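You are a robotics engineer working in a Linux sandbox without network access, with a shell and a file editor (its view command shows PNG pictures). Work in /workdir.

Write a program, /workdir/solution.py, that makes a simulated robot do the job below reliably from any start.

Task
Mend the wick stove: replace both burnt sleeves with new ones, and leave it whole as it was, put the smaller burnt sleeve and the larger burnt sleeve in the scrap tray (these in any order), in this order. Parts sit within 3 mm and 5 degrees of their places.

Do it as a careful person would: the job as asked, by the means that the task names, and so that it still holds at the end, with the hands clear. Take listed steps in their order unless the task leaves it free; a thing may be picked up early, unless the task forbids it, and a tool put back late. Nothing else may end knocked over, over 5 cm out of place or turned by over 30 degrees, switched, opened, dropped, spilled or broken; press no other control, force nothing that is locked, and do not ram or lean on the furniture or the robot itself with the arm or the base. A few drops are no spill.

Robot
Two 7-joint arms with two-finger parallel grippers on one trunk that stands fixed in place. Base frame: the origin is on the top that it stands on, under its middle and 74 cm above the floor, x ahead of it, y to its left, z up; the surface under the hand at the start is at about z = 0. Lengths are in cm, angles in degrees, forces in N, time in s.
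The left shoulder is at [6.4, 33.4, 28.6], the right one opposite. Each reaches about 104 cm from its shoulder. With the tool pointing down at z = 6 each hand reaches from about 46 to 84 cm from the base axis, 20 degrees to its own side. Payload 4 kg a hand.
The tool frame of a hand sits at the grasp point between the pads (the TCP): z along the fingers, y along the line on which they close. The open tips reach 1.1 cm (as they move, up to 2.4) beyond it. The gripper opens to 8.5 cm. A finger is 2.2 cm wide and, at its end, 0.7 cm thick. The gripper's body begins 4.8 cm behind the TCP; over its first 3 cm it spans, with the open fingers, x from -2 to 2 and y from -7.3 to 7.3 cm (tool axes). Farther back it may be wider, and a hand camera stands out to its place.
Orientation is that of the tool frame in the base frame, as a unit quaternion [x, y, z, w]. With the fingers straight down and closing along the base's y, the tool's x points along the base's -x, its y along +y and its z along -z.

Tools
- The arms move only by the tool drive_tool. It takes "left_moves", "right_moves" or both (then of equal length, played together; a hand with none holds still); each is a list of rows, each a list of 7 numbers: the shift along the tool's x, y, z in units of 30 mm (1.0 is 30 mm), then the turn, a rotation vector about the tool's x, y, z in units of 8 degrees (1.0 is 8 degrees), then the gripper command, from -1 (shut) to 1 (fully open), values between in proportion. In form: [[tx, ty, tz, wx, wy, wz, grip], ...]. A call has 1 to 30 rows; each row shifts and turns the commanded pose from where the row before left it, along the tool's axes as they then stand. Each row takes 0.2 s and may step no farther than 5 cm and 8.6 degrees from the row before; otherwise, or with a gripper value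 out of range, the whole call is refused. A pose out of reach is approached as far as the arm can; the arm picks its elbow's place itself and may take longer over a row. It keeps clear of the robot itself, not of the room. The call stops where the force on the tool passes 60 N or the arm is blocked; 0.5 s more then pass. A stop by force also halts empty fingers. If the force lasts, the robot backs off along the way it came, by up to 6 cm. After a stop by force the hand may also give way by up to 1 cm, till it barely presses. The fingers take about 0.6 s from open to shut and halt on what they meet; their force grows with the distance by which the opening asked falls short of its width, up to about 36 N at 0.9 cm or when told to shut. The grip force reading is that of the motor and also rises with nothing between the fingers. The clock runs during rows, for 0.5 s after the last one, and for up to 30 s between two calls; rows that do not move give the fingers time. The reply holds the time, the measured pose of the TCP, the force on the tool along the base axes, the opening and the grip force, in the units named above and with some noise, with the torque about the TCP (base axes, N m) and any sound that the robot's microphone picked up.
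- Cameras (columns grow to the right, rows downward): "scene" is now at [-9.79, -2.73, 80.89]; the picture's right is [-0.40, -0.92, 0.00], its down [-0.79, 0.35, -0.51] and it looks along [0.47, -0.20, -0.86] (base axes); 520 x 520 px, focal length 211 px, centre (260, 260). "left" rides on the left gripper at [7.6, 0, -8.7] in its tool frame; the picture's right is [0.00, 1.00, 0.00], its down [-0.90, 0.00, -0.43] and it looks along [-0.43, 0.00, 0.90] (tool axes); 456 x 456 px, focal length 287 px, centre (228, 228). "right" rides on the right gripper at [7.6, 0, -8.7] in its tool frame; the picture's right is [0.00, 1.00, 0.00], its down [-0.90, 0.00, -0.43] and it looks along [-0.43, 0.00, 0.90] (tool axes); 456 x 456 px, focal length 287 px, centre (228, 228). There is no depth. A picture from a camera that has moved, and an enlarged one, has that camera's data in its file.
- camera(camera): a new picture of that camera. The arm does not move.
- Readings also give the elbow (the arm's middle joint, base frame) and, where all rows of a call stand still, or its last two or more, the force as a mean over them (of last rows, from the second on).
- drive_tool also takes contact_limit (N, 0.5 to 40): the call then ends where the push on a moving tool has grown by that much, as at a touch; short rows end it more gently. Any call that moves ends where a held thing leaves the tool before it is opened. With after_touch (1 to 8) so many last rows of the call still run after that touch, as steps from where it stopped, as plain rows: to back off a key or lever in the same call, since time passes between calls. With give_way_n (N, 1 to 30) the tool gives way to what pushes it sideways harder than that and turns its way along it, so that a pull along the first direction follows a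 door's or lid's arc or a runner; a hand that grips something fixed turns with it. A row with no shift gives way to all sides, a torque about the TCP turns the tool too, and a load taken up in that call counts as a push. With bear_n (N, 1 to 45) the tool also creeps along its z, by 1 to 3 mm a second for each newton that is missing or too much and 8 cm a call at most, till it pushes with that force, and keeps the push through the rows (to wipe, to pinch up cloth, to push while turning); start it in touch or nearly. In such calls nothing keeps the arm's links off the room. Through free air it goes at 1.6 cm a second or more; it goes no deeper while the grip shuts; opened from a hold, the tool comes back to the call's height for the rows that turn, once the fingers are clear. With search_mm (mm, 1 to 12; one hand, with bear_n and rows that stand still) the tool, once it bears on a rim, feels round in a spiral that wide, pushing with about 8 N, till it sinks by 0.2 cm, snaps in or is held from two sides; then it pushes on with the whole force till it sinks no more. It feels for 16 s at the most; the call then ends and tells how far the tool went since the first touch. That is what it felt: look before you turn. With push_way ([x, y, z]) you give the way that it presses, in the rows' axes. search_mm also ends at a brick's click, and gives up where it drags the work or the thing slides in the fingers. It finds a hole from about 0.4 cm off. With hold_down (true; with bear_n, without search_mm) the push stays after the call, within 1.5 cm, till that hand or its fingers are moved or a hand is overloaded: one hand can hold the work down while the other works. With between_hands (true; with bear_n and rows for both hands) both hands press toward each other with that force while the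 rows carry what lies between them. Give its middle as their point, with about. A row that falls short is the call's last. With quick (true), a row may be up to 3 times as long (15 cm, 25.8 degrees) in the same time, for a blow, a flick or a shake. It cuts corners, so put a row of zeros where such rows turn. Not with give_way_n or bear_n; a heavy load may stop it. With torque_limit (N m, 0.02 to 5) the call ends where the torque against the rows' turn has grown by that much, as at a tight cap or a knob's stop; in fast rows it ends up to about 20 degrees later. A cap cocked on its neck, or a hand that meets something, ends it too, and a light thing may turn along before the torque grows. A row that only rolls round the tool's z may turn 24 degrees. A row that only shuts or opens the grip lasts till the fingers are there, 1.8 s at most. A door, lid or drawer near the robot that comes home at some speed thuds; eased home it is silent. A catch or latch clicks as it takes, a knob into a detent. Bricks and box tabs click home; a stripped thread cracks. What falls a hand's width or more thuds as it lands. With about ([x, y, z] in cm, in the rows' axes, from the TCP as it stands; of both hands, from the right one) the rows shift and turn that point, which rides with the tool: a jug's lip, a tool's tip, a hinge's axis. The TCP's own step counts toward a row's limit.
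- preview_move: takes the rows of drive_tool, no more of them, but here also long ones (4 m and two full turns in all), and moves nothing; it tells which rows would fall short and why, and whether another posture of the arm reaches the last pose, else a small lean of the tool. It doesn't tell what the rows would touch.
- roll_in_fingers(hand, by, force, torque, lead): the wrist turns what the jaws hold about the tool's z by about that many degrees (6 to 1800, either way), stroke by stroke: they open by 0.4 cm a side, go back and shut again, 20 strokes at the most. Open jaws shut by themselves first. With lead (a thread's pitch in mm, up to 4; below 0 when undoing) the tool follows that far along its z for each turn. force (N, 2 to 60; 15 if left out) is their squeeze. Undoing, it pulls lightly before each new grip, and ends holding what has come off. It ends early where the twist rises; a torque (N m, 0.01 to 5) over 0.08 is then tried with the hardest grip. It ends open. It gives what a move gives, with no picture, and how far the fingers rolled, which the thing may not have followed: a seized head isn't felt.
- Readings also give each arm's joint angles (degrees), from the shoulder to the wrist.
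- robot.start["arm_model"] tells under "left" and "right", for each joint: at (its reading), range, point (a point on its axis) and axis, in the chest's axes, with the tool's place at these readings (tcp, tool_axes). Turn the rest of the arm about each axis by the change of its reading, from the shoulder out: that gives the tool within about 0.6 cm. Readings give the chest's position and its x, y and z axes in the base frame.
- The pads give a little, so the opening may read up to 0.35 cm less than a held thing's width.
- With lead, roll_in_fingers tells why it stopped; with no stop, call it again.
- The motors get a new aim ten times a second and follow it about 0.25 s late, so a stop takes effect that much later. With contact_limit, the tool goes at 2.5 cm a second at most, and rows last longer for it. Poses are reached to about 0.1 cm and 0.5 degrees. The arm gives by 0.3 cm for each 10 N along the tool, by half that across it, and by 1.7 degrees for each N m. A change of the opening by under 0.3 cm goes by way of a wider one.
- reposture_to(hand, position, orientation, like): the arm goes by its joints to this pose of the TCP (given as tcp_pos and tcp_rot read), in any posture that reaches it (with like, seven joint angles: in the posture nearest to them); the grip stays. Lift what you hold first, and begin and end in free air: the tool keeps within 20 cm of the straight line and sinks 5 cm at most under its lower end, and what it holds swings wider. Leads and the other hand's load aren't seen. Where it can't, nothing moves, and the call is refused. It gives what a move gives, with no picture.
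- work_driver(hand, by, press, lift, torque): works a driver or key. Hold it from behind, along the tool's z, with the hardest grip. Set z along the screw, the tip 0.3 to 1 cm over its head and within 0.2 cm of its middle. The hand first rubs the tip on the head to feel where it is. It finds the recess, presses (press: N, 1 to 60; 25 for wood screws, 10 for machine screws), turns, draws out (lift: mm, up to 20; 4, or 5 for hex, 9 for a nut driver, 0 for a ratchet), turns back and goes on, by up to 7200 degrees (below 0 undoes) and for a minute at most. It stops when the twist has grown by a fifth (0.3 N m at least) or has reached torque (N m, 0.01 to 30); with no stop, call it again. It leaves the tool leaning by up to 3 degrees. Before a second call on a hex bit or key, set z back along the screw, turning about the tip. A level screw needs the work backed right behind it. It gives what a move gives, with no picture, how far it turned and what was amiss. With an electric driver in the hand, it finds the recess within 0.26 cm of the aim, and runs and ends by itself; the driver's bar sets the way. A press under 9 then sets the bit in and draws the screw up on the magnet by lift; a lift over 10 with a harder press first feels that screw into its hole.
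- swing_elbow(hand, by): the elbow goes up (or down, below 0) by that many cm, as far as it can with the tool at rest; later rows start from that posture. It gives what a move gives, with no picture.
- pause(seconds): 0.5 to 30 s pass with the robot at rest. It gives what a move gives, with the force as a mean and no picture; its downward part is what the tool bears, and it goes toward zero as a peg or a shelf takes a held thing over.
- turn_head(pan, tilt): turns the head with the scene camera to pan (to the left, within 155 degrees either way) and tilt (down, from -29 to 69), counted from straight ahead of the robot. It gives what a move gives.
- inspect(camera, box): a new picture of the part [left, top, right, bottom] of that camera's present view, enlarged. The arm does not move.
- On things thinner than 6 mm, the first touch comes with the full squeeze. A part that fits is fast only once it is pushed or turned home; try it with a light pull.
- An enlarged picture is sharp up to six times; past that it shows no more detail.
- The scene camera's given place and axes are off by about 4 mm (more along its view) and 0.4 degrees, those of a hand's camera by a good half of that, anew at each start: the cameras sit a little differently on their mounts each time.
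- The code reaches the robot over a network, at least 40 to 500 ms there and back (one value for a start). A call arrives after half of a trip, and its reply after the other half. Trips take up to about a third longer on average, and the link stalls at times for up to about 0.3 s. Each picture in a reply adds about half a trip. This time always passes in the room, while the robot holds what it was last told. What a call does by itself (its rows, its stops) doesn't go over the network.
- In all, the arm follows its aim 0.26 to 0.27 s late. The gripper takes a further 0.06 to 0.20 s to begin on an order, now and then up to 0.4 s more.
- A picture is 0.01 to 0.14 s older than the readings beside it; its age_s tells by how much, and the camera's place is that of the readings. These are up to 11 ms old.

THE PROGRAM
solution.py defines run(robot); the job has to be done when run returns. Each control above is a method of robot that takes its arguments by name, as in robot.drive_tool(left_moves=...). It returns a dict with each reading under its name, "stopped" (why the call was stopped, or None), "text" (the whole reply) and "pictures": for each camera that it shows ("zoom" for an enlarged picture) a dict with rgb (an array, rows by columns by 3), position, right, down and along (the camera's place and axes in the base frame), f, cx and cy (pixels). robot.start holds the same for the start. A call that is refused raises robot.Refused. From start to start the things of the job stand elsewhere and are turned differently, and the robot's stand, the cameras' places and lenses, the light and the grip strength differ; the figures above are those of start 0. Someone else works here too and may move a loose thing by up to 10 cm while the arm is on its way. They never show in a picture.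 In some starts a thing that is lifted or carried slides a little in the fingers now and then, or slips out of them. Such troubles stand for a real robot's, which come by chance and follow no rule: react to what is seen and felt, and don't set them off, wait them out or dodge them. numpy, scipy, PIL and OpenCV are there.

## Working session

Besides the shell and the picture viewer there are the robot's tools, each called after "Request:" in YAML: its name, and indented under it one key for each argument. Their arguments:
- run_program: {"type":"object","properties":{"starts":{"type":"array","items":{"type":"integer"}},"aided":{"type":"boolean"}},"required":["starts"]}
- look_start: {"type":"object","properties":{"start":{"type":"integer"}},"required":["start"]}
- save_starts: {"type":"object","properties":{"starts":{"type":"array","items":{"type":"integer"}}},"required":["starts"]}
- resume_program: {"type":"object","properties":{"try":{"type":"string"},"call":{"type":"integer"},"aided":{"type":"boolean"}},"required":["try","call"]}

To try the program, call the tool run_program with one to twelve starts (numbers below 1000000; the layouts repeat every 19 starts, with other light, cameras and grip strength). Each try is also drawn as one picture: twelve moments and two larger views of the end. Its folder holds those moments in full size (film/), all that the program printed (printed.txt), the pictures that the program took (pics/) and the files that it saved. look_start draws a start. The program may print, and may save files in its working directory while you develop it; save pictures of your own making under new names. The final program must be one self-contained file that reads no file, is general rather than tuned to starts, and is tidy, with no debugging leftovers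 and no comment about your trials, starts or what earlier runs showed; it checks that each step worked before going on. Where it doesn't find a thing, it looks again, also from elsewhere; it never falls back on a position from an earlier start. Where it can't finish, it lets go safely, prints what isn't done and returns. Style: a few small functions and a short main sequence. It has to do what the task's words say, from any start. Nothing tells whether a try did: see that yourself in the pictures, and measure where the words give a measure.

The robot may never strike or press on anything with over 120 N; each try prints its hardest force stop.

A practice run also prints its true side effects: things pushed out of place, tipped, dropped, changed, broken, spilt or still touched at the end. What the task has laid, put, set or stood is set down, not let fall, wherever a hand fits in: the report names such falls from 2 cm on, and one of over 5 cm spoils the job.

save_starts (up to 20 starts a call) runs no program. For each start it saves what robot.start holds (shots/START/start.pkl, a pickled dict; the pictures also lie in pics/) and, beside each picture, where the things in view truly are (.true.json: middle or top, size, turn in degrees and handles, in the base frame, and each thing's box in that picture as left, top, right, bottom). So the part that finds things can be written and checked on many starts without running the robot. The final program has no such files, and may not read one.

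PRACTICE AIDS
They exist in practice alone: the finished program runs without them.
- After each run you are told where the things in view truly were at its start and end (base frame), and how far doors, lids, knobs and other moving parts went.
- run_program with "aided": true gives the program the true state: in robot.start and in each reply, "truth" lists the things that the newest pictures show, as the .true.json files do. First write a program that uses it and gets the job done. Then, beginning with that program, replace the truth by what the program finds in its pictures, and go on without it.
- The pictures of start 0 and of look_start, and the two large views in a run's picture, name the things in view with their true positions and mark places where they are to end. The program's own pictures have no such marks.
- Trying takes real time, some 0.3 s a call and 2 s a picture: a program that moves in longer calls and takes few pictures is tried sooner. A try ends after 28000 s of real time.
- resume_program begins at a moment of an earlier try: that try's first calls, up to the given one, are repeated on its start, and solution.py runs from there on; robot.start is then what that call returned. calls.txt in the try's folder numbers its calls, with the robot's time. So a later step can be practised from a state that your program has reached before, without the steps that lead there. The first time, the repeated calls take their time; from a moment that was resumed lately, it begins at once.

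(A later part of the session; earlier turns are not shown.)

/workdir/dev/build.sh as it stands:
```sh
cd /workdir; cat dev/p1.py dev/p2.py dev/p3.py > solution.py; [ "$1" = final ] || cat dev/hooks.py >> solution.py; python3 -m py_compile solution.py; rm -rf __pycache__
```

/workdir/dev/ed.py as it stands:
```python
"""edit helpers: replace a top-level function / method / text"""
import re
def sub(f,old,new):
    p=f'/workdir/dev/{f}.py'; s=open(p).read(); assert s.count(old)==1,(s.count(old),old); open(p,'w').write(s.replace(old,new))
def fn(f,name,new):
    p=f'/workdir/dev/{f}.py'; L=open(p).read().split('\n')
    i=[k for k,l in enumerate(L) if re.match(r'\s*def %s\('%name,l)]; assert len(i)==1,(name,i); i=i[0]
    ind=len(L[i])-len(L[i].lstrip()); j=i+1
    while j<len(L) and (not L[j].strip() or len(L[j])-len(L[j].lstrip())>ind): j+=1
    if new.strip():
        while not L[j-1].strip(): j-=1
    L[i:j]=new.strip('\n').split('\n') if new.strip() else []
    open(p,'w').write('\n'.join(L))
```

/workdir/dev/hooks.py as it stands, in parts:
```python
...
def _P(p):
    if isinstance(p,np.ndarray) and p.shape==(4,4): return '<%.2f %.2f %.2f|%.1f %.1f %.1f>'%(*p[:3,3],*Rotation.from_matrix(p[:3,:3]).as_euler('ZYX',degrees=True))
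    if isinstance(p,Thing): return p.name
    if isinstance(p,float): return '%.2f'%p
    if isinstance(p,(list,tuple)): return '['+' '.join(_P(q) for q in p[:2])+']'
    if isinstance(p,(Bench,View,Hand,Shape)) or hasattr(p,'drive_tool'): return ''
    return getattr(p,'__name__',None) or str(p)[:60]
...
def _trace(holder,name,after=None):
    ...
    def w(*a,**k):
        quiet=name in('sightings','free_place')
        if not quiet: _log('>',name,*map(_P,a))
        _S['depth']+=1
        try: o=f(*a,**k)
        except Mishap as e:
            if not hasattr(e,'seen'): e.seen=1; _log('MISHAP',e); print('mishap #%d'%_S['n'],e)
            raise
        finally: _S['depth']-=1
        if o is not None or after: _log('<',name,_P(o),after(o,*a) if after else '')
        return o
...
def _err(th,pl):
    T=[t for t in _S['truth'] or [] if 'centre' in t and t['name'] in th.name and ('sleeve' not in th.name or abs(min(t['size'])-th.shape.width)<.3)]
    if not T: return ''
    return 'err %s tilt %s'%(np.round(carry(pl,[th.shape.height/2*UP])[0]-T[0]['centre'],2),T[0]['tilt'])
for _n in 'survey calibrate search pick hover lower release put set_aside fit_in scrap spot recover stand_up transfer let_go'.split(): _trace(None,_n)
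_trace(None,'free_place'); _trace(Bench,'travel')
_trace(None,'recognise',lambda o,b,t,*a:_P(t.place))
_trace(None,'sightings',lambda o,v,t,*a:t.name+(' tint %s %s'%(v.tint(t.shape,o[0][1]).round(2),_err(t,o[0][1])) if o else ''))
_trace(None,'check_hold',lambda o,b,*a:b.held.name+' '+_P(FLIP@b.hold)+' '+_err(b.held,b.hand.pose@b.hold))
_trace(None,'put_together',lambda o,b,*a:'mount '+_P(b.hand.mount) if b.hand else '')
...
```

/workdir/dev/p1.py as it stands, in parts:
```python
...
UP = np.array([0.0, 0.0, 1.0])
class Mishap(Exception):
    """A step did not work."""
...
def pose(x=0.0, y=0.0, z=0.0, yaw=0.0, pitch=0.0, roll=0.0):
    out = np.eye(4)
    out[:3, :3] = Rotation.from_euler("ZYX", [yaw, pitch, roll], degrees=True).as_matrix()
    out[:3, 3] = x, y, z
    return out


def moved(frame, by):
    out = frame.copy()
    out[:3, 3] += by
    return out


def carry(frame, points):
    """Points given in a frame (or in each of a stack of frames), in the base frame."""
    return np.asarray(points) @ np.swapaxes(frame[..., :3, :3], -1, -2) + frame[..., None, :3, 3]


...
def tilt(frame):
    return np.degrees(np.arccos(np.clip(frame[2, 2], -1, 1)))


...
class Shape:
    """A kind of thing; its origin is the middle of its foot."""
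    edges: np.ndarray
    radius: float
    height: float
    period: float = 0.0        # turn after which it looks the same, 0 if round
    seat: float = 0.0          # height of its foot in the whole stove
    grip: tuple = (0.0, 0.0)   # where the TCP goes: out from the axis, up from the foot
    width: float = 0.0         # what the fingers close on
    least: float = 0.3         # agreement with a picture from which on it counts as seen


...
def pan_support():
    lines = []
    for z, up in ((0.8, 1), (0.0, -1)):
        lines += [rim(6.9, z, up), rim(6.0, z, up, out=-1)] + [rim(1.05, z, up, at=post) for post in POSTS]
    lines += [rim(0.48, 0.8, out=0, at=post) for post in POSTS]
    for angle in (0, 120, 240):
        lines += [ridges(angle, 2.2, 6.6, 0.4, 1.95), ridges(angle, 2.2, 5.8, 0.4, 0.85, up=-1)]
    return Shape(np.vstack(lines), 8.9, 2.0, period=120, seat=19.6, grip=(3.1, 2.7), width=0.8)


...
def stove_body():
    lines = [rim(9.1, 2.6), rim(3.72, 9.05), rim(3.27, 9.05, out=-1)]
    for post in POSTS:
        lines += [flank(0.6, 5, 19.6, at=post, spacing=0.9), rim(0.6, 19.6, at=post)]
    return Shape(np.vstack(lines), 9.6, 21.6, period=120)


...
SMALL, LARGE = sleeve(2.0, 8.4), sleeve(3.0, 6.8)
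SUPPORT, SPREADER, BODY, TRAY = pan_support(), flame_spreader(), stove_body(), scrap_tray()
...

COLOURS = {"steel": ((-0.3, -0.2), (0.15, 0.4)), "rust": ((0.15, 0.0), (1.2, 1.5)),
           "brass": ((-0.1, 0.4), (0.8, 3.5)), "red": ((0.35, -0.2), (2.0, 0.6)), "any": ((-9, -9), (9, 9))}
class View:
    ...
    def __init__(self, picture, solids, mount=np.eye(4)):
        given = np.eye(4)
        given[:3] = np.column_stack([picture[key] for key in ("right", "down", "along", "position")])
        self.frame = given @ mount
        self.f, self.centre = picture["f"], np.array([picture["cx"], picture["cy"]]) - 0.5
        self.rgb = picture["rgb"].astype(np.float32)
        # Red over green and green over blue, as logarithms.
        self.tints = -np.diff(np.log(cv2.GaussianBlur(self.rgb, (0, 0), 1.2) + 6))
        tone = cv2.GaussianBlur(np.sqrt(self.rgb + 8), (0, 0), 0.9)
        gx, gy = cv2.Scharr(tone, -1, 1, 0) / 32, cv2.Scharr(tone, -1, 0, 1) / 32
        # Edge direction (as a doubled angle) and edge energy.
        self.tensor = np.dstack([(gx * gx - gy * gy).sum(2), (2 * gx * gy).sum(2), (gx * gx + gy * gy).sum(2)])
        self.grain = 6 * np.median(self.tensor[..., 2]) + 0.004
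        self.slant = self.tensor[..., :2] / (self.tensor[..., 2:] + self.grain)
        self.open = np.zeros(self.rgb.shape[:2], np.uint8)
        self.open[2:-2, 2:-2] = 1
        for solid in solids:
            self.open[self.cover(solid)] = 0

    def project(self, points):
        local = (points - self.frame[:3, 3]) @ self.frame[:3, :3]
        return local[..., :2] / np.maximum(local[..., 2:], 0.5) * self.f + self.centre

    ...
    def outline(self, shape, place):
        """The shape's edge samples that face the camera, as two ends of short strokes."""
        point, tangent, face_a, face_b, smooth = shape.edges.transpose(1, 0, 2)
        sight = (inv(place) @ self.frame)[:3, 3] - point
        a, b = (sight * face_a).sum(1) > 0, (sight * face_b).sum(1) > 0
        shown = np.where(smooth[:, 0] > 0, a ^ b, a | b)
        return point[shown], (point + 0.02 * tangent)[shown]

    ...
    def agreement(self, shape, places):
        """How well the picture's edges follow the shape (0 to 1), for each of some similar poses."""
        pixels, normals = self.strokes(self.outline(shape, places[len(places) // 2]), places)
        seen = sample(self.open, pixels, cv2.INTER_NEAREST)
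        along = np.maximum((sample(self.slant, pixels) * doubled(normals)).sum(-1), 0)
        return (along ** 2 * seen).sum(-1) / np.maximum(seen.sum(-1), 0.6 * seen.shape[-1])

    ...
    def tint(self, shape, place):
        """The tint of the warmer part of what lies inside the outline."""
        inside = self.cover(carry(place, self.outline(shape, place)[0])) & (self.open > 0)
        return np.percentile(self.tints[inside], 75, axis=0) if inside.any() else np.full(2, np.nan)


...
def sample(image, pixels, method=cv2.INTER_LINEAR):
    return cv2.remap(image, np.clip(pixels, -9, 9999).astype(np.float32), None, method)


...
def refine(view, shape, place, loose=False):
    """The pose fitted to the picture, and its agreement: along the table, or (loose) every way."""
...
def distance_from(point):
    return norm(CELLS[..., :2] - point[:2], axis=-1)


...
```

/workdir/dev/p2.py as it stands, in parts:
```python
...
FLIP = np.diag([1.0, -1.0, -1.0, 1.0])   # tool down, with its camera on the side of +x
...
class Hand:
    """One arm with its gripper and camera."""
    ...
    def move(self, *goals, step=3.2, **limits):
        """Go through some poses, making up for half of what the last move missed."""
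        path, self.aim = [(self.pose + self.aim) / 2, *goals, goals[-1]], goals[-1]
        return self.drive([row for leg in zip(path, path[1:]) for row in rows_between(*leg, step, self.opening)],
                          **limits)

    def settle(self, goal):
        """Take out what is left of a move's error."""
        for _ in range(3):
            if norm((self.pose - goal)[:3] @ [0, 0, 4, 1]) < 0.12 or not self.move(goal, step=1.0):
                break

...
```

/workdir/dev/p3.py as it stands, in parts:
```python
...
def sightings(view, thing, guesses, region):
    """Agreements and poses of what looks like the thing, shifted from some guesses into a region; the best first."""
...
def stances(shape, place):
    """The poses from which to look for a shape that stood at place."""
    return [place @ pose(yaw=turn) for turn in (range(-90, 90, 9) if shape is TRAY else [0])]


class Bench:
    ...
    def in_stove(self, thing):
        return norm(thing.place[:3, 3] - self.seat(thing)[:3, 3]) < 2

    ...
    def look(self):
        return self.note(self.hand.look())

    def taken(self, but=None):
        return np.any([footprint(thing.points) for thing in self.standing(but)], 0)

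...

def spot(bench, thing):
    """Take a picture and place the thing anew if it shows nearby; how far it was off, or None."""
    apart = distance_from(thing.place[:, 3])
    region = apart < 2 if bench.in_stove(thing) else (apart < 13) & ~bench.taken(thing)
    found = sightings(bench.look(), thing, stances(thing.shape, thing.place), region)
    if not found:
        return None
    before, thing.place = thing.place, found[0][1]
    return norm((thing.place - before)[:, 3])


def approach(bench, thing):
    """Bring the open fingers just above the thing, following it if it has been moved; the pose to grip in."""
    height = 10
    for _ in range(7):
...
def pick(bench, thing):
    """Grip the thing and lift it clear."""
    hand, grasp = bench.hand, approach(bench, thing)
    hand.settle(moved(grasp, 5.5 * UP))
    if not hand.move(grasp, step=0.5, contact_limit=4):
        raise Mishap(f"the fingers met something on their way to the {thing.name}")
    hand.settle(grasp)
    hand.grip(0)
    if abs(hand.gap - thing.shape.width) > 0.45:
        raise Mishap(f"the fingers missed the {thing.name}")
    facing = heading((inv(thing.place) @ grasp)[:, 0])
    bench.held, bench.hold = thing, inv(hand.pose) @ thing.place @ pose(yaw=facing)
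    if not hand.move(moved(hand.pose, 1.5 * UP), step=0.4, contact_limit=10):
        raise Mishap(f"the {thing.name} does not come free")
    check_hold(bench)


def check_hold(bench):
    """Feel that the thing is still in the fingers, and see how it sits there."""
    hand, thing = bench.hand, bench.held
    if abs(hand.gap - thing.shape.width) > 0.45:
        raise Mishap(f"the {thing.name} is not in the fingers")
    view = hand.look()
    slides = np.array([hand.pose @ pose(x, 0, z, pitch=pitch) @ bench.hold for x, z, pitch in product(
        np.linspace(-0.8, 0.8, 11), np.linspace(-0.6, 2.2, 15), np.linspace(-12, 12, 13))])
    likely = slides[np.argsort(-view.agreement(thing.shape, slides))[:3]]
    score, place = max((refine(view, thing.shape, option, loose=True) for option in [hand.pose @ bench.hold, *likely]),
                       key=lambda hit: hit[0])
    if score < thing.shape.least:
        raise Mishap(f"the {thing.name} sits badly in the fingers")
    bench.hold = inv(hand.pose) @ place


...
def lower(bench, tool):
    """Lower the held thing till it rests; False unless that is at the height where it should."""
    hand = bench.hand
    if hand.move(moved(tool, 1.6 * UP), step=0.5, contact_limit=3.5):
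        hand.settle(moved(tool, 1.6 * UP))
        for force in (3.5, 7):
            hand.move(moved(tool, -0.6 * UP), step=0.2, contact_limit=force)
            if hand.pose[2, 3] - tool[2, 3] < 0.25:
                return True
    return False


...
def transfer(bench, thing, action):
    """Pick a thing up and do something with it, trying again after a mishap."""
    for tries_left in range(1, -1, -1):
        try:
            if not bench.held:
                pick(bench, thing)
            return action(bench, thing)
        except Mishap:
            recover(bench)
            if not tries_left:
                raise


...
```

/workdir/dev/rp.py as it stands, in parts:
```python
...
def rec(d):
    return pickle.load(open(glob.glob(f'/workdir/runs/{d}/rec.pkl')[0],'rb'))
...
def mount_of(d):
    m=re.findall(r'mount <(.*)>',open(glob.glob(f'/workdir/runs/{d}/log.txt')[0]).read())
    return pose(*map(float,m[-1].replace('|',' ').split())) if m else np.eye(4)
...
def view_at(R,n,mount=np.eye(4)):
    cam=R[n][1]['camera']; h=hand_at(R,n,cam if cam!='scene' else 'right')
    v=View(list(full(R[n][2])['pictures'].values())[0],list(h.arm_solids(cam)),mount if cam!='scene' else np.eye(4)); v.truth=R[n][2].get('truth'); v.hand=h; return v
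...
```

```bash
cd /workdir; for s in 0 1 2 3; do echo == $s; grep -B5 -A1 MISHAP runs/008_start$s/log.txt | cut -c1-260 | sed 's/^ *//' | head -18; tail -1 runs/008_start$s/log.txt; done; grep -h 'sightings \[\[' runs/008_start*/log.txt | grep 'smaller burnt' | cut -c1-150 | sed 's/^ *//' | head; python3 dev/rp.py 008_start0 196 008_start1 89 008_start2 27 31 35 39 008_start3 71 199
```

```text
== 0
#195 drive t 423.9 <37.74 -24.55 15.71|-11.8 -0.2 0.0> F [0.1, 0.5, 0.1] gap 6.05 J7 -15.8 
> spot  smaller burnt sleeve
#196 camera right
< sightings [[0.33 <47.13 -33.01 0.40|-11.9 0.0 0.0>]] smaller burnt sleeve tint [0.19 0.19] err [ 9.43 -8.51 -0.  ] tilt 0
< spot 12.78 
MISHAP the smaller burnt sleeve does not stand where it was put
> recover 
--
< sightings [] smaller burnt sleeve
< sightings [[0.35 <2.83 -8.85 0.00|0.0 0.0 0.0>]] smaller burnt sleeve tint [0.23 0.95] err [-34.87  15.65  -0.4 ] tilt 0
< sightings [[0.32 <68.99 -17.76 0.00|0.0 0.0 0.0>] [0.31 <44.31 -33.93 0.00|0.0 0.0 0.0>]] smaller burnt sleeve tint [0.26 0.71] err [31.29  6.74 -0.4 ] tilt 0
< sightings [[0.36 <92.52 -34.18 0.00|0.0 0.0 0.0>]] smaller burnt sleeve tint [0.72 0.27] err [54.82 -9.68 -0.4 ] tilt 0
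< recognise False <52.30 -19.92 0.40|-11.9 0.0 0.0>
MISHAP the smaller burnt sleeve is not to be found
> recover 
cpu 88.87622809700001
== 1
#88 drive t 222.2 <49.13 -32.15 15.46|0.2 0.8 0.0> F [0.4, 0.3, 0.4] gap 6.06 J7 -13.6 
> spot  smaller burnt sleeve
#89 camera right
< sightings [[0.34 <49.91 -43.08 -0.00|-0.0 0.0 0.0>]] smaller burnt sleeve tint [0.25 0.18] err [  0.81 -11.08  -0.  ] tilt 0
< spot 11.11 
MISHAP the smaller burnt sleeve does not stand where it was put
> recover 
--
< sightings [] smaller burnt sleeve
< sightings [] smaller burnt sleeve
< sightings [[0.32 <92.20 -33.60 0.00|0.0 0.0 0.0>]] smaller burnt sleeve tint [0.99 0.17] err [43.1 -1.6  0. ] tilt 0
< sightings [[0.80 <48.96 -31.35 0.00|0.0 0.0 0.0>] [0.80 <48.97 -31.36 0.00|0.0 0.0 0.0>]] smaller burnt sleeve tint [0.27 0.2 ] err [-0.14  0.65  0.  ] tilt 0
< recognise True <48.96 -31.35 0.00|0.0 0.0 0.0>
MISHAP the smaller burnt sleeve is not where it seemed to be
> recover 
cpu 61.985783469
== 2
< free_place <59.00 -57.00 0.00|0.0 0.0 0.0> 
> put  [<59.00 -57.00 0.00|0.0 0.0 0.0> <59.00 -57.00 0.00|15.0 0.0 0.0>]
> hover  [<59.00 -57.00 0.00|0.0 0.0 0.0> <59.00 -57.00 0.00|15.0 0.0 0.0>]
> travel  <62.02 -57.75 5.67|-14.8 -0.3 179.9>
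#28 drive t 103.1 <28.74 -25.04 19.97|-14.6 0.3 -0.0> F [0.3, 0.0, -0.8] gap 0.0 J7 -33.4  !! heard: thud !! stopped in row 12 (right hand): the held thing left the tool; the commanded pose is now the measured one
MISHAP the arm was stopped on its way
> recover 
--
< sightings [[0.31 <41.27 -23.25 0.00|16.6 0.0 0.0>] [0.31 <70.58 -28.85 0.00|0.7 0.0 0.0>]] pan support tint [0.05 0.2 ] err [-0.83  0.15 -3.2 ] tilt 31
< sightings [[0.40 <41.34 -23.64 0.00|21.5 0.0 0.0>] [0.37 <40.80 -23.09 0.00|26.3 0.0 0.0>]] pan support tint [0.04 0.2 ] err [-0.76 -0.24 -3.2 ] tilt 31
< sightings [[0.37 <41.00 -24.49 0.00|28.6 0.0 0.0>] [0.36 <41.29 -25.19 0.00|36.1 0.0 0.0>]] pan support tint [0.03 0.19] err [-1.1  -1.09 -3.2 ] tilt 31
< sightings [[0.32 <41.18 -24.70 -0.00|29.4 0.0 0.0>]] pan support tint [-0.01  0.18] err [-0.92 -1.3  -3.2 ] tilt 31
< recognise False <25.71 -24.21 0.00|0.0 0.0 0.0>
MISHAP the pan support is not to be found
> recover 
cpu 78.97093134800001
== 3
#69 drive t 181.9 <51.06 -66.96 4.80|75.5 -0.3 -0.1> F [0.0, 0.9, -0.4] gap 8.1 J7 113.2 
#70 drive t 184.2 <50.97 -66.94 13.92|75.5 -0.3 -0.1> F [0.3, 0.6, 0.7] gap 8.1 J7 112.8 
> spot  larger burnt sleeve
#71 camera right
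< sightings [] larger burnt sleeve
MISHAP the larger burnt sleeve does not stand where it was put
> recover 
--
< sightings [[0.78 <56.20 -50.99 0.00|-14.9 0.0 0.0>]] pan support tint [-0.03  0.13] err [-0.7  -0.69  0.  ] tilt 0
< spot 0.03 
#200 drive t 432.1 <59.13 -51.90 8.15|-15.2 0.0 0.2> F [0.1, -0.2, 0.6] gap 2.83 J7 19.5 
#201 drive t 433.2 <59.20 -51.86 8.18|-14.9 0.1 -0.0> F [-0.2, -0.2, 0.9] gap 2.83 J7 19.4 
#202 drive t 436.2 <59.16 -51.94 3.15|-14.9 0.1 -0.0> F [-1.0, -0.1, 1.7] gap 2.83 J7 20.5 4 TOUCH
MISHAP the fingers met something on their way to the pan support
> recover 
--
< sightings [[0.35 <74.22 -71.75 0.00|0.0 0.0 0.0>] [0.33 <48.07 -60.51 0.00|0.0 0.0 0.0>]] smaller burnt sleeve tint [0.46 0.43] err [ 40.22 -20.65   0.  ] tilt 0
< sightings [] smaller burnt sleeve
cpu 118.600648419
< sightings [[0.70 <11.96 -10.59 8.50|-15.0 0.0 0.0>]] smaller burnt sleeve tint [0.66 0.39] err [-0.04  0.01 -0.  ] tilt 0
< sightings [[0.73 <12.01 -10.60 8.50|-15.0 0.0 0.0>]] smaller burnt sleeve tint [0.7  0.47] err [ 0.01  0.   -0.  ] tilt 0
< sightings [[0.92 <52.11 -68.03 0.00|-15.0 0.0 0.0>]] smaller burnt sleeve tint [0.18 0.18] err [0.01 0.07 0.  ] tilt 0
< sightings [[0.92 <52.08 -68.05 0.00|-15.0 0.0 0.0>]] smaller burnt sleeve tint [0.17 0.18] err [-0.02  0.05  0.  ] tilt 0
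< sightings [[0.92 <52.10 -68.05 0.00|-15.0 0.0 0.0>]] smaller burnt sleeve tint [0.22 0.2 ] err [-0.    0.05  0.  ] tilt 0
< sightings [[0.33 <47.13 -33.01 0.40|-11.9 0.0 0.0>]] smaller burnt sleeve tint [0.19 0.19] err [ 9.43 -8.51 -0.  ] tilt 0
< sightings [[0.30 <52.10 -20.79 0.40|-11.9 0.0 0.0>]] smaller burnt sleeve tint [0.17 0.43] err [14.4   3.71 -0.  ] tilt 0
< sightings [[0.31 <52.30 -19.92 0.40|-11.9 0.0 0.0>] [0.31 <53.45 -21.03 0.40|-11.9 0.0 0.0>]] smaller burnt sleeve tint [0.15 0.37] err [14.6   4
< sightings [[0.34 <52.20 -21.07 0.00|0.0 0.0 0.0>]] smaller burnt sleeve tint [0.16 0.48] err [14.5   3.43 -0.4 ] tilt 0
< sightings [[0.34 <50.32 -33.65 0.00|0.0 0.0 0.0>]] smaller burnt sleeve tint [0.16 0.16] err [12.62 -9.15 -0.4 ] tilt 0
```

View /tmp/a.png

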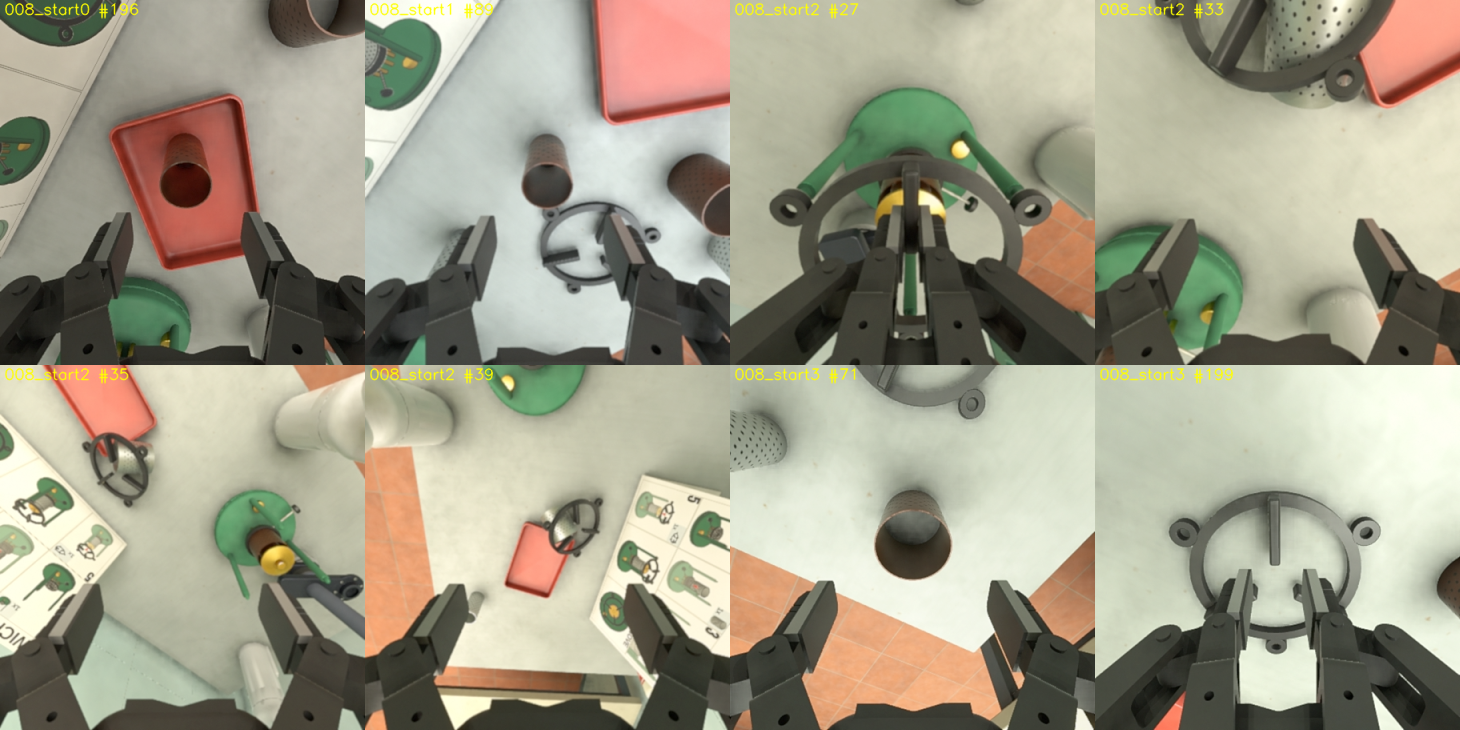

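```bash
cd /workdir; grep -E '#(2[3-8]) ' runs/008_start2/log.txt | cut -c1-120; cat > dev/stat.py.txt <<'E'
exec(open('/workdir/dev/rp.py').read().split("if __name")[0])
from collections import defaultdict
D=defaultdict(list)
for d in sorted(glob.glob('/workdir/runs/'+sys.argv[1])):
    d=os.path.basename(d); R=rec(d); M=mount_of(d)
    for n,r in enumerate(R):
        if r[0]!='camera': continue
        v=view_at(R,n,M); g=(abs(v.tints).max(2)<.25)&(v.open>0)&(v.rgb[...,1]>80); w=np.median(v.tints[g],0)
        for t in v.truth or []:
            if 'centre' not in t or t['tilt']>3: continue
            sh={'new sleeve':1,'burnt sleeve':1,'flame spreader':SPREADER,'scrap tray':TRAY}.get(t['name'])
            if not sh: continue
            if sh==1: sh=SMALL if min(t['size'])<5 else LARGE
            p=pose(*t['centre'],t['yaw'] if 'yaw' in t else t['turn'])@pose(z=-sh.height/2)
            px=v.project(carry(p,v.outline(sh,p)[0]))
            if sample(v.open,px[None],0).mean()<.7: continue
            s,p=refine(v,sh,p); dist=norm((p-v.frame)[:,3])
            held=norm((p-v.hand.pose)[:2,3])<1 and v.hand.pose[2,3]-p[2,3]<sh.height+1.5
            k=(t['name'],'held' if held else 'stove' if p[2,3]>5 else 'tray' if p[2,3]>.25 else 'scene' if r[1]['camera']=='scene' else 'near' if dist<32 else 'far')
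            D[k].append([s,*(v.tint(sh,p)-w)])
for k in sorted(D):
    a=np.percentile(D[k],[0,10,50,90,100],axis=0).round(2); print(k,len(D[k]),*a.T)
E
python3 dev/stat.py.txt '008*'
```

```text
  #23 drive t 94.3 <14.99 -11.37 22.17|-14.9 -0.4 -0.1> F [0.3, -0.3, -0.8] gap 2.79 J7 -80.0 4
  #24 drive t 95.7 <15.06 -11.35 22.28|-14.6 -0.1 0.0> F [-0.4, 0.0, 0.9] gap 2.79 J7 -78.8 
  #25 drive t 97.0 <15.04 -11.32 22.28|-14.6 -0.1 0.0> F [0.0, 0.2, -1.1] gap 0.79 J7 -79.0 
  #26 drive t 98.8 <15.07 -11.46 23.83|-14.5 -0.3 0.0> F [0.2, -0.9, -2.7] gap 0.79 J7 -77.9 10
   #27 camera right
     #28 drive t 103.1 <28.74 -25.04 19.97|-14.6 0.3 -0.0> F [0.3, 0.0, -0.8] gap 0.0 J7 -33.4  !! heard: thud !! stoppe
('burnt sleeve', 'far') 62 [0.73 0.82 0.87 0.91 0.93] [0.04 0.06 0.09 0.19 0.36] [0.02 0.06 0.09 0.14 0.2 ]
('burnt sleeve', 'held') 3 [0.47 0.5  0.62 0.65 0.66] [0.69 0.69 0.7  0.71 0.71] [0.7  0.71 0.76 0.79 0.8 ]
('burnt sleeve', 'near') 33 [0.8  0.81 0.88 0.9  0.92] [0.16 0.16 0.2  0.28 0.36] [0.08 0.08 0.11 0.18 0.19]
('burnt sleeve', 'scene') 14 [0.77 0.78 0.79 0.81 0.81] [0.29 0.29 0.3  0.37 0.38] [0.13 0.13 0.17 0.18 0.19]
('burnt sleeve', 'stove') 118 [0.04 0.08 0.42 0.7  0.81] [0.15 0.21 0.28 0.66 0.72] [0.22 0.4  0.96 1.09 1.15]
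('burnt sleeve', 'tray') 12 [0.6  0.63 0.79 0.87 0.87] [0.94 1.   1.06 1.15 1.22] [0.18 0.25 0.33 0.39 0.43]
('flame spreader', 'far') 11 [0.37 0.54 0.69 0.74 0.76] [0.05 0.05 0.21 0.25 0.37] [0.06 0.06 0.68 1.03 1.07]
('flame spreader', 'held') 11 [0.62 0.72 0.75 0.79 0.82] [0.28 0.28 0.31 0.34 0.34] [1.07 1.11 1.19 1.32 1.37]
('flame spreader', 'near') 13 [0.78 0.82 0.86 0.9  0.93] [0.05 0.1  0.25 0.26 0.27] [0.12 0.39 1.03 1.1  1.11]
('flame spreader', 'scene') 1 [0.64 0.64 0.64 0.64 0.64] [0.2 0.2 0.2 0.2 0.2] [0.65 0.65 0.65 0.65 0.65]
('flame spreader', 'stove') 104 [0.36 0.53 0.65 0.8  0.87] [0.14 0.19 0.25 0.29 0.31] [0.66 0.73 0.92 1.14 1.2 ]
('new sleeve', 'far') 49 [0.51 0.56 0.73 0.78 0.85] [-0.02 -0.01 -0.    0.01  0.02] [0.02 0.03 0.05 0.09 0.11]
('new sleeve', 'near') 15 [0.58 0.62 0.74 0.84 0.86] [-0.01 -0.01  0.    0.    0.01] [0.04 0.05 0.1  0.14 0.14]
('new sleeve', 'scene') 16 [0.68 0.7  0.83 0.84 0.84] [0.01 0.02 0.03 0.04 0.1 ] [0.02 0.02 0.03 0.05 0.05]
('new sleeve', 'stove') 116 [0.   0.18 0.44 0.67 0.9 ] [-0.08  0.07  0.21  0.27  0.3 ] [0.05 0.15 0.71 1.03 1.13]
('scrap tray', 'far') 27 [0.6  0.75 0.88 0.95 0.95] [0.6  0.67 0.78 0.93 0.99] [0.06 0.07 0.1  0.15 0.2 ]
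('scrap tray', 'near') 5 [0.71 0.75 0.93 0.94 0.94] [0.76 0.76 0.91 0.94 0.95] [0.08 0.09 0.2  0.21 0.22]
('scrap tray', 'scene') 9 [0.73 0.75 0.95 0.97 0.97] [0.75 0.75 0.79 0.97 0.97] [0.09 0.09 0.1  0.1  0.1 ]
```

```bash
cd /workdir; cat > /tmp/e.py <<'E'
import sys; sys.path.insert(0,'/workdir/dev')
from ed import *
s=open('/workdir/dev/p1.py').read(); i=s.index('COLOURS = '); j=s.index('}\n',i)+2
sub('p1',s[i:j],'''COLOURS = {"steel": ((-0.3, -0.3), (0.12, 0.3)), "rust": ((0.035, -0.1), (2.0, 1.5)),
           "brass": ((-0.1, 0.04), (0.8, 3.5)), "red": ((0.35, -0.2), (2.0, 0.5)), "any": ((-9, -9), (9, 9))}
''')
sub('p1','''        # Red over green and green over blue, as logarithms.
        self.tints = -np.diff(np.log(cv2.GaussianBlur(self.rgb, (0, 0), 1.2) + 6))
''','''        # Red over green and green over blue, as logarithms, without the colour cast.
        self.tints = -np.diff(np.log(cv2.GaussianBlur(self.rgb, (0, 0), 1.2) + 6))
        greys = self.tints[(abs(self.tints).max(2) < 0.25) & (self.rgb[..., 1] > 80)]
        self.tints -= np.median(greys, 0) if len(greys) else 0
''')
sub('p1','''    least: float = 0.3         # agreement''','''    least: float = 0.45        # agreement''')
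sub('p1','grip=(3.1, 2.7), width=0.8)','grip=(3.1, 2.7), width=0.8, least=0.33)')
sub('p1','9.6, 21.6, period=120)','9.6, 21.6, period=120, least=0.25)')
fn('p3','spot','''
def spot(bench, thing):
    """Take a picture and place the thing anew if it shows nearby; how far it was off, or None."""
    view, before = bench.look(), thing.place
    score, place = refine(view, thing.shape, before)
    found = [(score + 0.1, place)] if score > thing.shape.least else []
    apart = distance_from(before[:, 3])
    region = apart < 2 if bench.in_stove(thing) else (apart < 13) & ~bench.taken(thing)
    found += sightings(view, thing, stances(thing.shape, before), region)
    if not found:
        return None
    thing.place = max(found, key=lambda hit: hit[0])[1]
    return norm((thing.place - before)[:, 3])
''')
sub('p3','if score < thing.shape.least:\n        raise Mishap(f"the {thing.name} sits','if score < 0.3:\n        raise Mishap(f"the {thing.name} sits')
sub('p3','if not hand.move(grasp, step=0.5, contact_limit=4):','if not hand.feel(grasp):')
sub('p3','if hand.move(moved(tool, 1.6 * UP), step=0.5, contact_limit=3.5):','if hand.feel(moved(tool, 1.6 * UP)):')
sub('p2','''    def settle(self''','''    def feel(self, goal):
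        """Go slowly, and stop at a touch that is felt twice."""
        return any(self.move(goal, step=0.5, contact_limit=3.5) for _ in range(2))

    def settle(self''')
sub('p3','range(1, -1, -1)','range(2, -1, -1)')
sub('hooks',"""hover lower release put set_aside fit_in scrap spot recover""","""lower set_aside fit_in scrap recover""")
sub('hooks',"""_trace(None,'recognise'""","""_trace(None,'spot',lambda o,b,t,*a:_P(t.place)+' %.2f '%_S['view'].agreement(t.shape,t.place[None])[0]+_err(t,t.place)+str((o or 0)>1.2 and print('moved #%d'%_S['n'],t.name,round(o,1)) or ''))
_lk=Hand.look
def _look(s): _S['view']=_lk(s); return _S['view']
Hand.look=_look
_ch=check_hold
def check_hold(b,*a):
    h=b.hold; o=_ch(b,*a); d=FLIP@b.hold@inv(FLIP@h)
    if norm(d[:3,3])>.25 or tilt(d)>4: print('slid #%d'%_S['n'],b.held.name,_P(d))
    return o
_trace(None,'recognise'""")
sub('hooks',"""_P(FLIP@b.hold)+' '+""","""_P(FLIP@b.hold)+' %.2f '%_S['view'].agreement(b.held.shape,(b.hand.pose@b.hold)[None])[0]+""")
sub('hooks',"quiet=name in('sightings','free_place')","quiet=name in('sightings','free_place','spot','check_hold')")
sub('hooks',"if o is not None or after: _log","if (o is not None or after) and not (name=='sightings' and (not o or _tb.extract_stack()[-2].name=='spot')): _log")
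E
python3 /tmp/e.py && sh dev/build.sh
```

```text
(no output)
```

Request:
run_program:
  starts: [4,5,6,7,8,9,10,18]
  aided: true

```text
start 4: the program ran to its end; ended at 448 s after 214 calls; force stops 0; side effects: none; picture: runs/009_start4/film.png
truly, at the start (base frame, cm): new sleeve middle [60.0, -39.6, 3.4], turned 119.0 degrees; new sleeve middle [34.4, -19.8, 4.2], turned 39.0 degrees; flame spreader middle [12.0, -10.6, 17.6], turned -45.0 degrees; pan support middle [12.7, -9.9, 20.6], turned -45.0 degrees; burnt sleeve middle [12.0, -10.6, 11.9], turned -45.0 degrees; stove scrap top [32.6, -37.8, 0.4], turned -136.0 degrees; leaflet middle [59.0, -11.1, 13.3], turned -44.0 degrees; scrap tray middle [32.6, -37.8, 1.3], turned -136.0 degrees
truly, at the end (base frame, cm): new sleeve middle [12.1, -10.5, 11.9], turned -136.0 degrees; new sleeve middle [12.0, -10.6, 12.7], turned 115.0 degrees; flame spreader middle [12.0, -10.7, 17.6], turned -15.0 degrees; pan support middle [12.7, -9.9, 20.6], turned -45.0 degrees; burnt sleeve middle [36.8, -35.3, 4.6], turned -18.0 degrees; burnt sleeve middle [64.1, -59.0, 3.4], turned -45.0 degrees; stove scrap top [32.6, -37.8, 0.4], turned -136.0 degrees; scrap tray middle [32.6, -37.8, 1.3], turned -136.0 degrees; lamp oil bottle middle [92.3, -35.0, 10.3], turned -23.0 degrees
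moved #197 scrap tray 2.4
mishap #206 the arm was stopped on its way
mishap #209 the arm was stopped on its way
mishap #212 the arm was stopped on its way
Not done: the arm was stopped on its way

start 5: the program ran to its end; ended at 450 s after 227 calls; force stops 0; side effects: none; picture: runs/009_start5/film.png
truly, at the start (base frame, cm): new sleeve middle [45.0, -42.3, 3.4], turned -31.0 degrees; new sleeve middle [53.9, -36.9, 4.2], turned -123.0 degrees; flame spreader middle [12.0, -10.6, 17.6], turned -45.0 degrees; pan support middle [12.7, -9.9, 20.6], turned -45.0 degrees; burnt sleeve middle [12.0, -10.6, 11.9], turned -45.0 degrees; stove scrap top [31.0, -30.1, 0.4], turned 84.0 degrees; leaflet middle [53.7, -6.6, 13.3], turned -45.0 degrees; scrap tray middle [31.0, -30.1, 1.3], turned 84.0 degrees
truly, at the end (base frame, cm): new sleeve middle [12.0, -10.7, 11.9], turned 15.0 degrees; new sleeve middle [12.0, -10.6, 12.7], turned -33.0 degrees; flame spreader middle [12.0, -10.6, 17.6], turned 29.0 degrees; pan support middle [12.8, -9.8, 20.6], turned -45.0 degrees; burnt sleeve middle [31.4, -25.7, 4.6], turned -36.0 degrees; burnt sleeve middle [30.6, -34.2, 3.8], turned -111.0 degrees; stove scrap top [31.0, -30.1, 0.4], turned 84.0 degrees; scrap tray middle [31.0, -30.1, 1.3], turned 84.0 degrees; wick stove body middle [11.9, -10.7, 10.4], turned -45.0 degrees; leaflet middle [53.7, -6.6, 13.3], turned -45.0 degrees
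slid #89 smaller burnt sleeve <-0.17 -0.06 -0.22|-0.0 -1.1 0.5>
moved #99 smaller new sleeve 1.3
moved #119 larger new sleeve 1.2

start 6: the program ran to its end; ended at 488 s after 259 calls; force stops 0; side effects: none; picture: runs/009_start6/film.png
truly, at the start (base frame, cm): new sleeve middle [43.3, -21.1, 3.4], turned -49.0 degrees; new sleeve middle [40.5, -41.3, 4.2], turned 150.0 degrees; flame spreader middle [12.0, -10.6, 17.6], turned -45.0 degrees; pan support middle [12.7, -9.9, 20.6], turned -45.0 degrees; burnt sleeve middle [12.0, -10.6, 12.7], turned -45.0 degrees; burnt sleeve middle [12.0, -10.6, 11.9], turned -45.0 degrees; stove scrap top [29.4, -30.0, 0.4], turned 6.0 degrees; leaflet middle [62.3, -15.5, 13.3], turned -50.0 degrees
truly, at the end (base frame, cm): new sleeve middle [12.1, -10.6, 11.9], turned 26.0 degrees; new sleeve middle [12.0, -10.5, 12.7], turned 165.0 degrees; flame spreader middle [12.0, -10.4, 17.6], turned -120.0 degrees; pan support middle [12.8, -9.8, 20.6], turned -45.0 degrees; burnt sleeve middle [34.1, -29.7, 4.6], turned -39.0 degrees; burnt sleeve middle [27.2, -30.3, 3.8], turned -174.0 degrees; stove scrap top [29.4, -30.0, 0.4], turned 6.0 degrees; scrap tray middle [29.4, -30.0, 1.3], turned 6.0 degrees; wick stove body middle [11.9, -10.7, 10.4], turned -45.0 degrees; leaflet middle [62.3, -15.5, 13.3], turned -50.0 degrees
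mishap #239 the larger burnt sleeve does not stand where it was put

start 7: the program ran to its end; ended at 413 s after 195 calls; force stops 0; side effects: none; picture: runs/009_start7/film.png
truly, at the start (base frame, cm): new sleeve middle [51.8, -35.3, 3.4], turned 69.0 degrees; new sleeve middle [47.0, -59.5, 4.2], turned 37.0 degrees; flame spreader middle [12.0, -10.6, 17.6], turned -45.0 degrees; pan support middle [12.7, -9.9, 20.6], turned -45.0 degrees; burnt sleeve middle [12.0, -10.6, 11.9], turned -45.0 degrees; stove scrap top [28.6, -36.5, 0.4], turned -114.0 degrees; leaflet middle [51.3, -6.4, 13.3], turned -45.0 degrees
truly, at the end (base frame, cm): new sleeve middle [12.0, -10.5, 11.9], turned 69.0 degrees; flame spreader middle [12.0, -10.5, 17.6], turned -45.0 degrees; pan support middle [12.6, -9.9, 20.6], turned -45.0 degrees; burnt sleeve middle [30.9, -32.2, 4.6], turned -25.0 degrees; burnt sleeve middle [27.2, -39.8, 3.8], turned 81.0 degrees; stove scrap top [28.6, -36.5, 0.4], turned -114.0 degrees; scrap tray middle [28.6, -36.5, 1.3], turned -114.0 degrees; wick stove body middle [11.9, -10.7, 10.4], turned -45.0 degrees; leaflet middle [51.3, -6.4, 13.3], turned -45.0 degrees

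start 8: the program ran to its end; ended at 466 s after 222 calls; force stops 0; side effects: none; picture: runs/009_start8/film.png
truly, at the start (base frame, cm): new sleeve middle [24.5, -22.3, 3.4], turned -50.0 degrees; new sleeve middle [52.5, -49.0, 4.2], turned -144.0 degrees; flame spreader middle [12.0, -10.6, 17.6], turned -45.0 degrees; pan support middle [12.7, -9.9, 20.6], turned -45.0 degrees; burnt sleeve middle [12.0, -10.6, 11.9], turned -45.0 degrees; stove scrap top [30.0, -44.4, 0.4], turned -62.0 degrees; leaflet middle [56.7, -11.1, 13.3], turned -40.0 degrees; scrap tray middle [30.0, -44.4, 1.3], turned -62.0 degrees
truly, at the end (base frame, cm): new sleeve middle [12.0, -10.5, 11.9], turned -65.0 degrees; flame spreader middle [12.0, -10.6, 17.6], turned 75.0 degrees; pan support middle [12.8, -9.9, 20.6], turned -45.0 degrees; burnt sleeve middle [32.4, -48.3, 4.6], turned -63.0 degrees; burnt sleeve middle [28.4, -41.0, 3.8], turned -136.0 degrees; stove scrap top [30.0, -44.4, 0.4], turned -62.0 degrees; scrap tray middle [30.0, -44.4, 1.3], turned -62.0 degrees; wick stove body middle [11.9, -10.7, 10.4], turned -45.0 degrees; leaflet middle [56.7, -11.1, 13.3], turned -40.0 degrees
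slid #112 smaller new sleeve <0.15 -0.02 0.20|-0.0 0.6 0.1>

start 9: the program ran to its end; ended at 472 s after 223 calls; force stops 0; side effects: none; picture: runs/009_start9/film.png
truly, at the start (base frame, cm): new sleeve middle [55.6, -31.4, 3.4], turned -17.0 degrees; new sleeve middle [45.8, -44.1, 4.2], turned 30.0 degrees; flame spreader middle [12.0, -10.6, 17.6], turned -45.0 degrees; pan support middle [12.7, -9.9, 20.6], turned -45.0 degrees; burnt sleeve middle [12.0, -10.6, 11.9], turned -45.0 degrees; stove scrap top [38.6, -18.8, 0.4], turned -48.0 degrees; leaflet middle [59.2, -9.1, 13.3], turned -46.0 degrees; scrap tray middle [38.6, -18.8, 1.3], turned -48.0 degrees
truly, at the end (base frame, cm): new sleeve middle [12.0, -10.6, 11.9], turned 58.0 degrees; flame spreader middle [12.0, -10.5, 17.6], turned -45.0 degrees; pan support middle [12.7, -9.8, 20.6], turned -45.0 degrees; burnt sleeve middle [41.9, -21.9, 4.6], turned -18.0 degrees; burnt sleeve middle [36.3, -15.6, 3.8], turned -3.0 degrees; stove scrap top [38.6, -18.8, 0.4], turned -48.0 degrees; scrap tray middle [38.6, -18.8, 1.3], turned -48.0 degrees; leaflet middle [59.2, -9.1, 13.3], turned -46.0 degrees; wick stove body middle [11.9, -10.7, 10.4], turned -45.0 degrees
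slid #103 smaller new sleeve <0.32 -0.10 0.19|-0.0 -1.4 2.1>
slid #108 smaller new sleeve <-0.27 -0.02 -0.14|-0.1 1.6 -2.0>

start 10: the program ran to its end; ended at 460 s after 204 calls; force stops 0; side effects: none; picture: runs/009_start10/film.png
truly, at the start (base frame, cm): new sleeve middle [48.7, -51.1, 3.4], turned 95.0 degrees; new sleeve middle [34.3, -40.0, 4.2], turned -123.0 degrees; flame spreader middle [12.0, -10.6, 17.6], turned -45.0 degrees; pan support middle [12.7, -9.9, 20.6], turned -45.0 degrees; burnt sleeve middle [12.0, -10.6, 11.9], turned -45.0 degrees; stove scrap top [43.3, -22.9, 0.4], turned 137.0 degrees
truly, at the end (base frame, cm): new sleeve middle [12.1, -10.6, 11.9], turned 95.0 degrees; new sleeve middle [12.1, -10.6, 12.7], turned -118.0 degrees; flame spreader middle [12.0, -10.6, 17.6], turned -43.0 degrees; pan support middle [12.8, -9.9, 20.6], turned -45.0 degrees; burnt sleeve middle [47.3, -26.8, 4.6], turned -104.0 degrees; burnt sleeve middle [41.3, -21.0, 3.8], turned -92.0 degrees; stove scrap top [43.3, -22.9, 0.4], turned 137.0 degrees; scrap tray middle [43.3, -22.9, 1.3], turned 137.0 degrees; leaflet middle [60.1, -13.0, 13.3], turned -42.0 degrees; wick stove body middle [11.9, -10.7, 10.4], turned -45.0 degrees
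slid #48 flame spreader <-0.05 0.02 -0.47|0.0 -0.1 -0.6>
slid #65 larger burnt sleeve <0.06 -0.05 -0.50|0.0 1.3 0.1>
slid #99 smaller new sleeve <0.04 -0.01 -1.01|-0.0 0.3 0.2>
slid #141 flame spreader <0.03 -0.01 -0.44|-0.0 0.7 -0.1>
moved #178 scrap tray 1.4

start 18: the program ran to its end; ended at 310 s after 130 calls; force stops 0; side effects: stove outer old was dropped, not set down; burnt sleeve was let fall 8 cm into its place; picture: runs/009_start18/film.png
truly, at the start (base frame, cm): new sleeve middle [10.0, 2.3, 3.4], turned -135.0 degrees; new sleeve middle [17.1, -3.8, 4.2], turned -17.0 degrees; flame spreader middle [38.9, 37.5, 17.6], turned -135.0 degrees; pan support middle [39.6, 36.8, 20.6], turned -135.0 degrees; burnt sleeve middle [38.9, 37.5, 12.7], turned -135.0 degrees; burnt sleeve middle [38.9, 37.5, 11.9], turned -135.0 degrees; stove scrap top [24.3, 16.1, 0.4], turned -159.0 degrees; leaflet middle [41.0, -2.7, 13.3], turned -138.0 degrees; wick stove body middle [38.7, 37.6, 10.4], turned -135.0 degrees; scrap tray middle [24.3, 16.1, 1.3], turned -159.0 degrees
truly, at the end (base frame, cm): new sleeve middle [10.0, 2.3, 3.4], turned -135.0 degrees; new sleeve middle [17.1, -3.8, 4.2], turned -17.0 degrees; flame spreader middle [42.1, 58.3, 1.4], turned -137.0 degrees; pan support middle [61.7, 36.4, 1.0], turned -135.0 degrees; burnt sleeve middle [38.9, 37.4, 12.7], turned -133.0 degrees; burnt sleeve middle [39.0, 37.4, 11.9], turned -135.0 degrees; stove scrap top [24.3, 16.1, 0.4], turned -159.0 degrees
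mishap #46 the flame spreader is not in the fingers
mishap #76 the arm was stopped on its way
mishap #102 the larger burnt sleeve is not to be found
mishap #128 the larger burnt sleeve is not to be found
Not done: the larger burnt sleeve is not to be found
```

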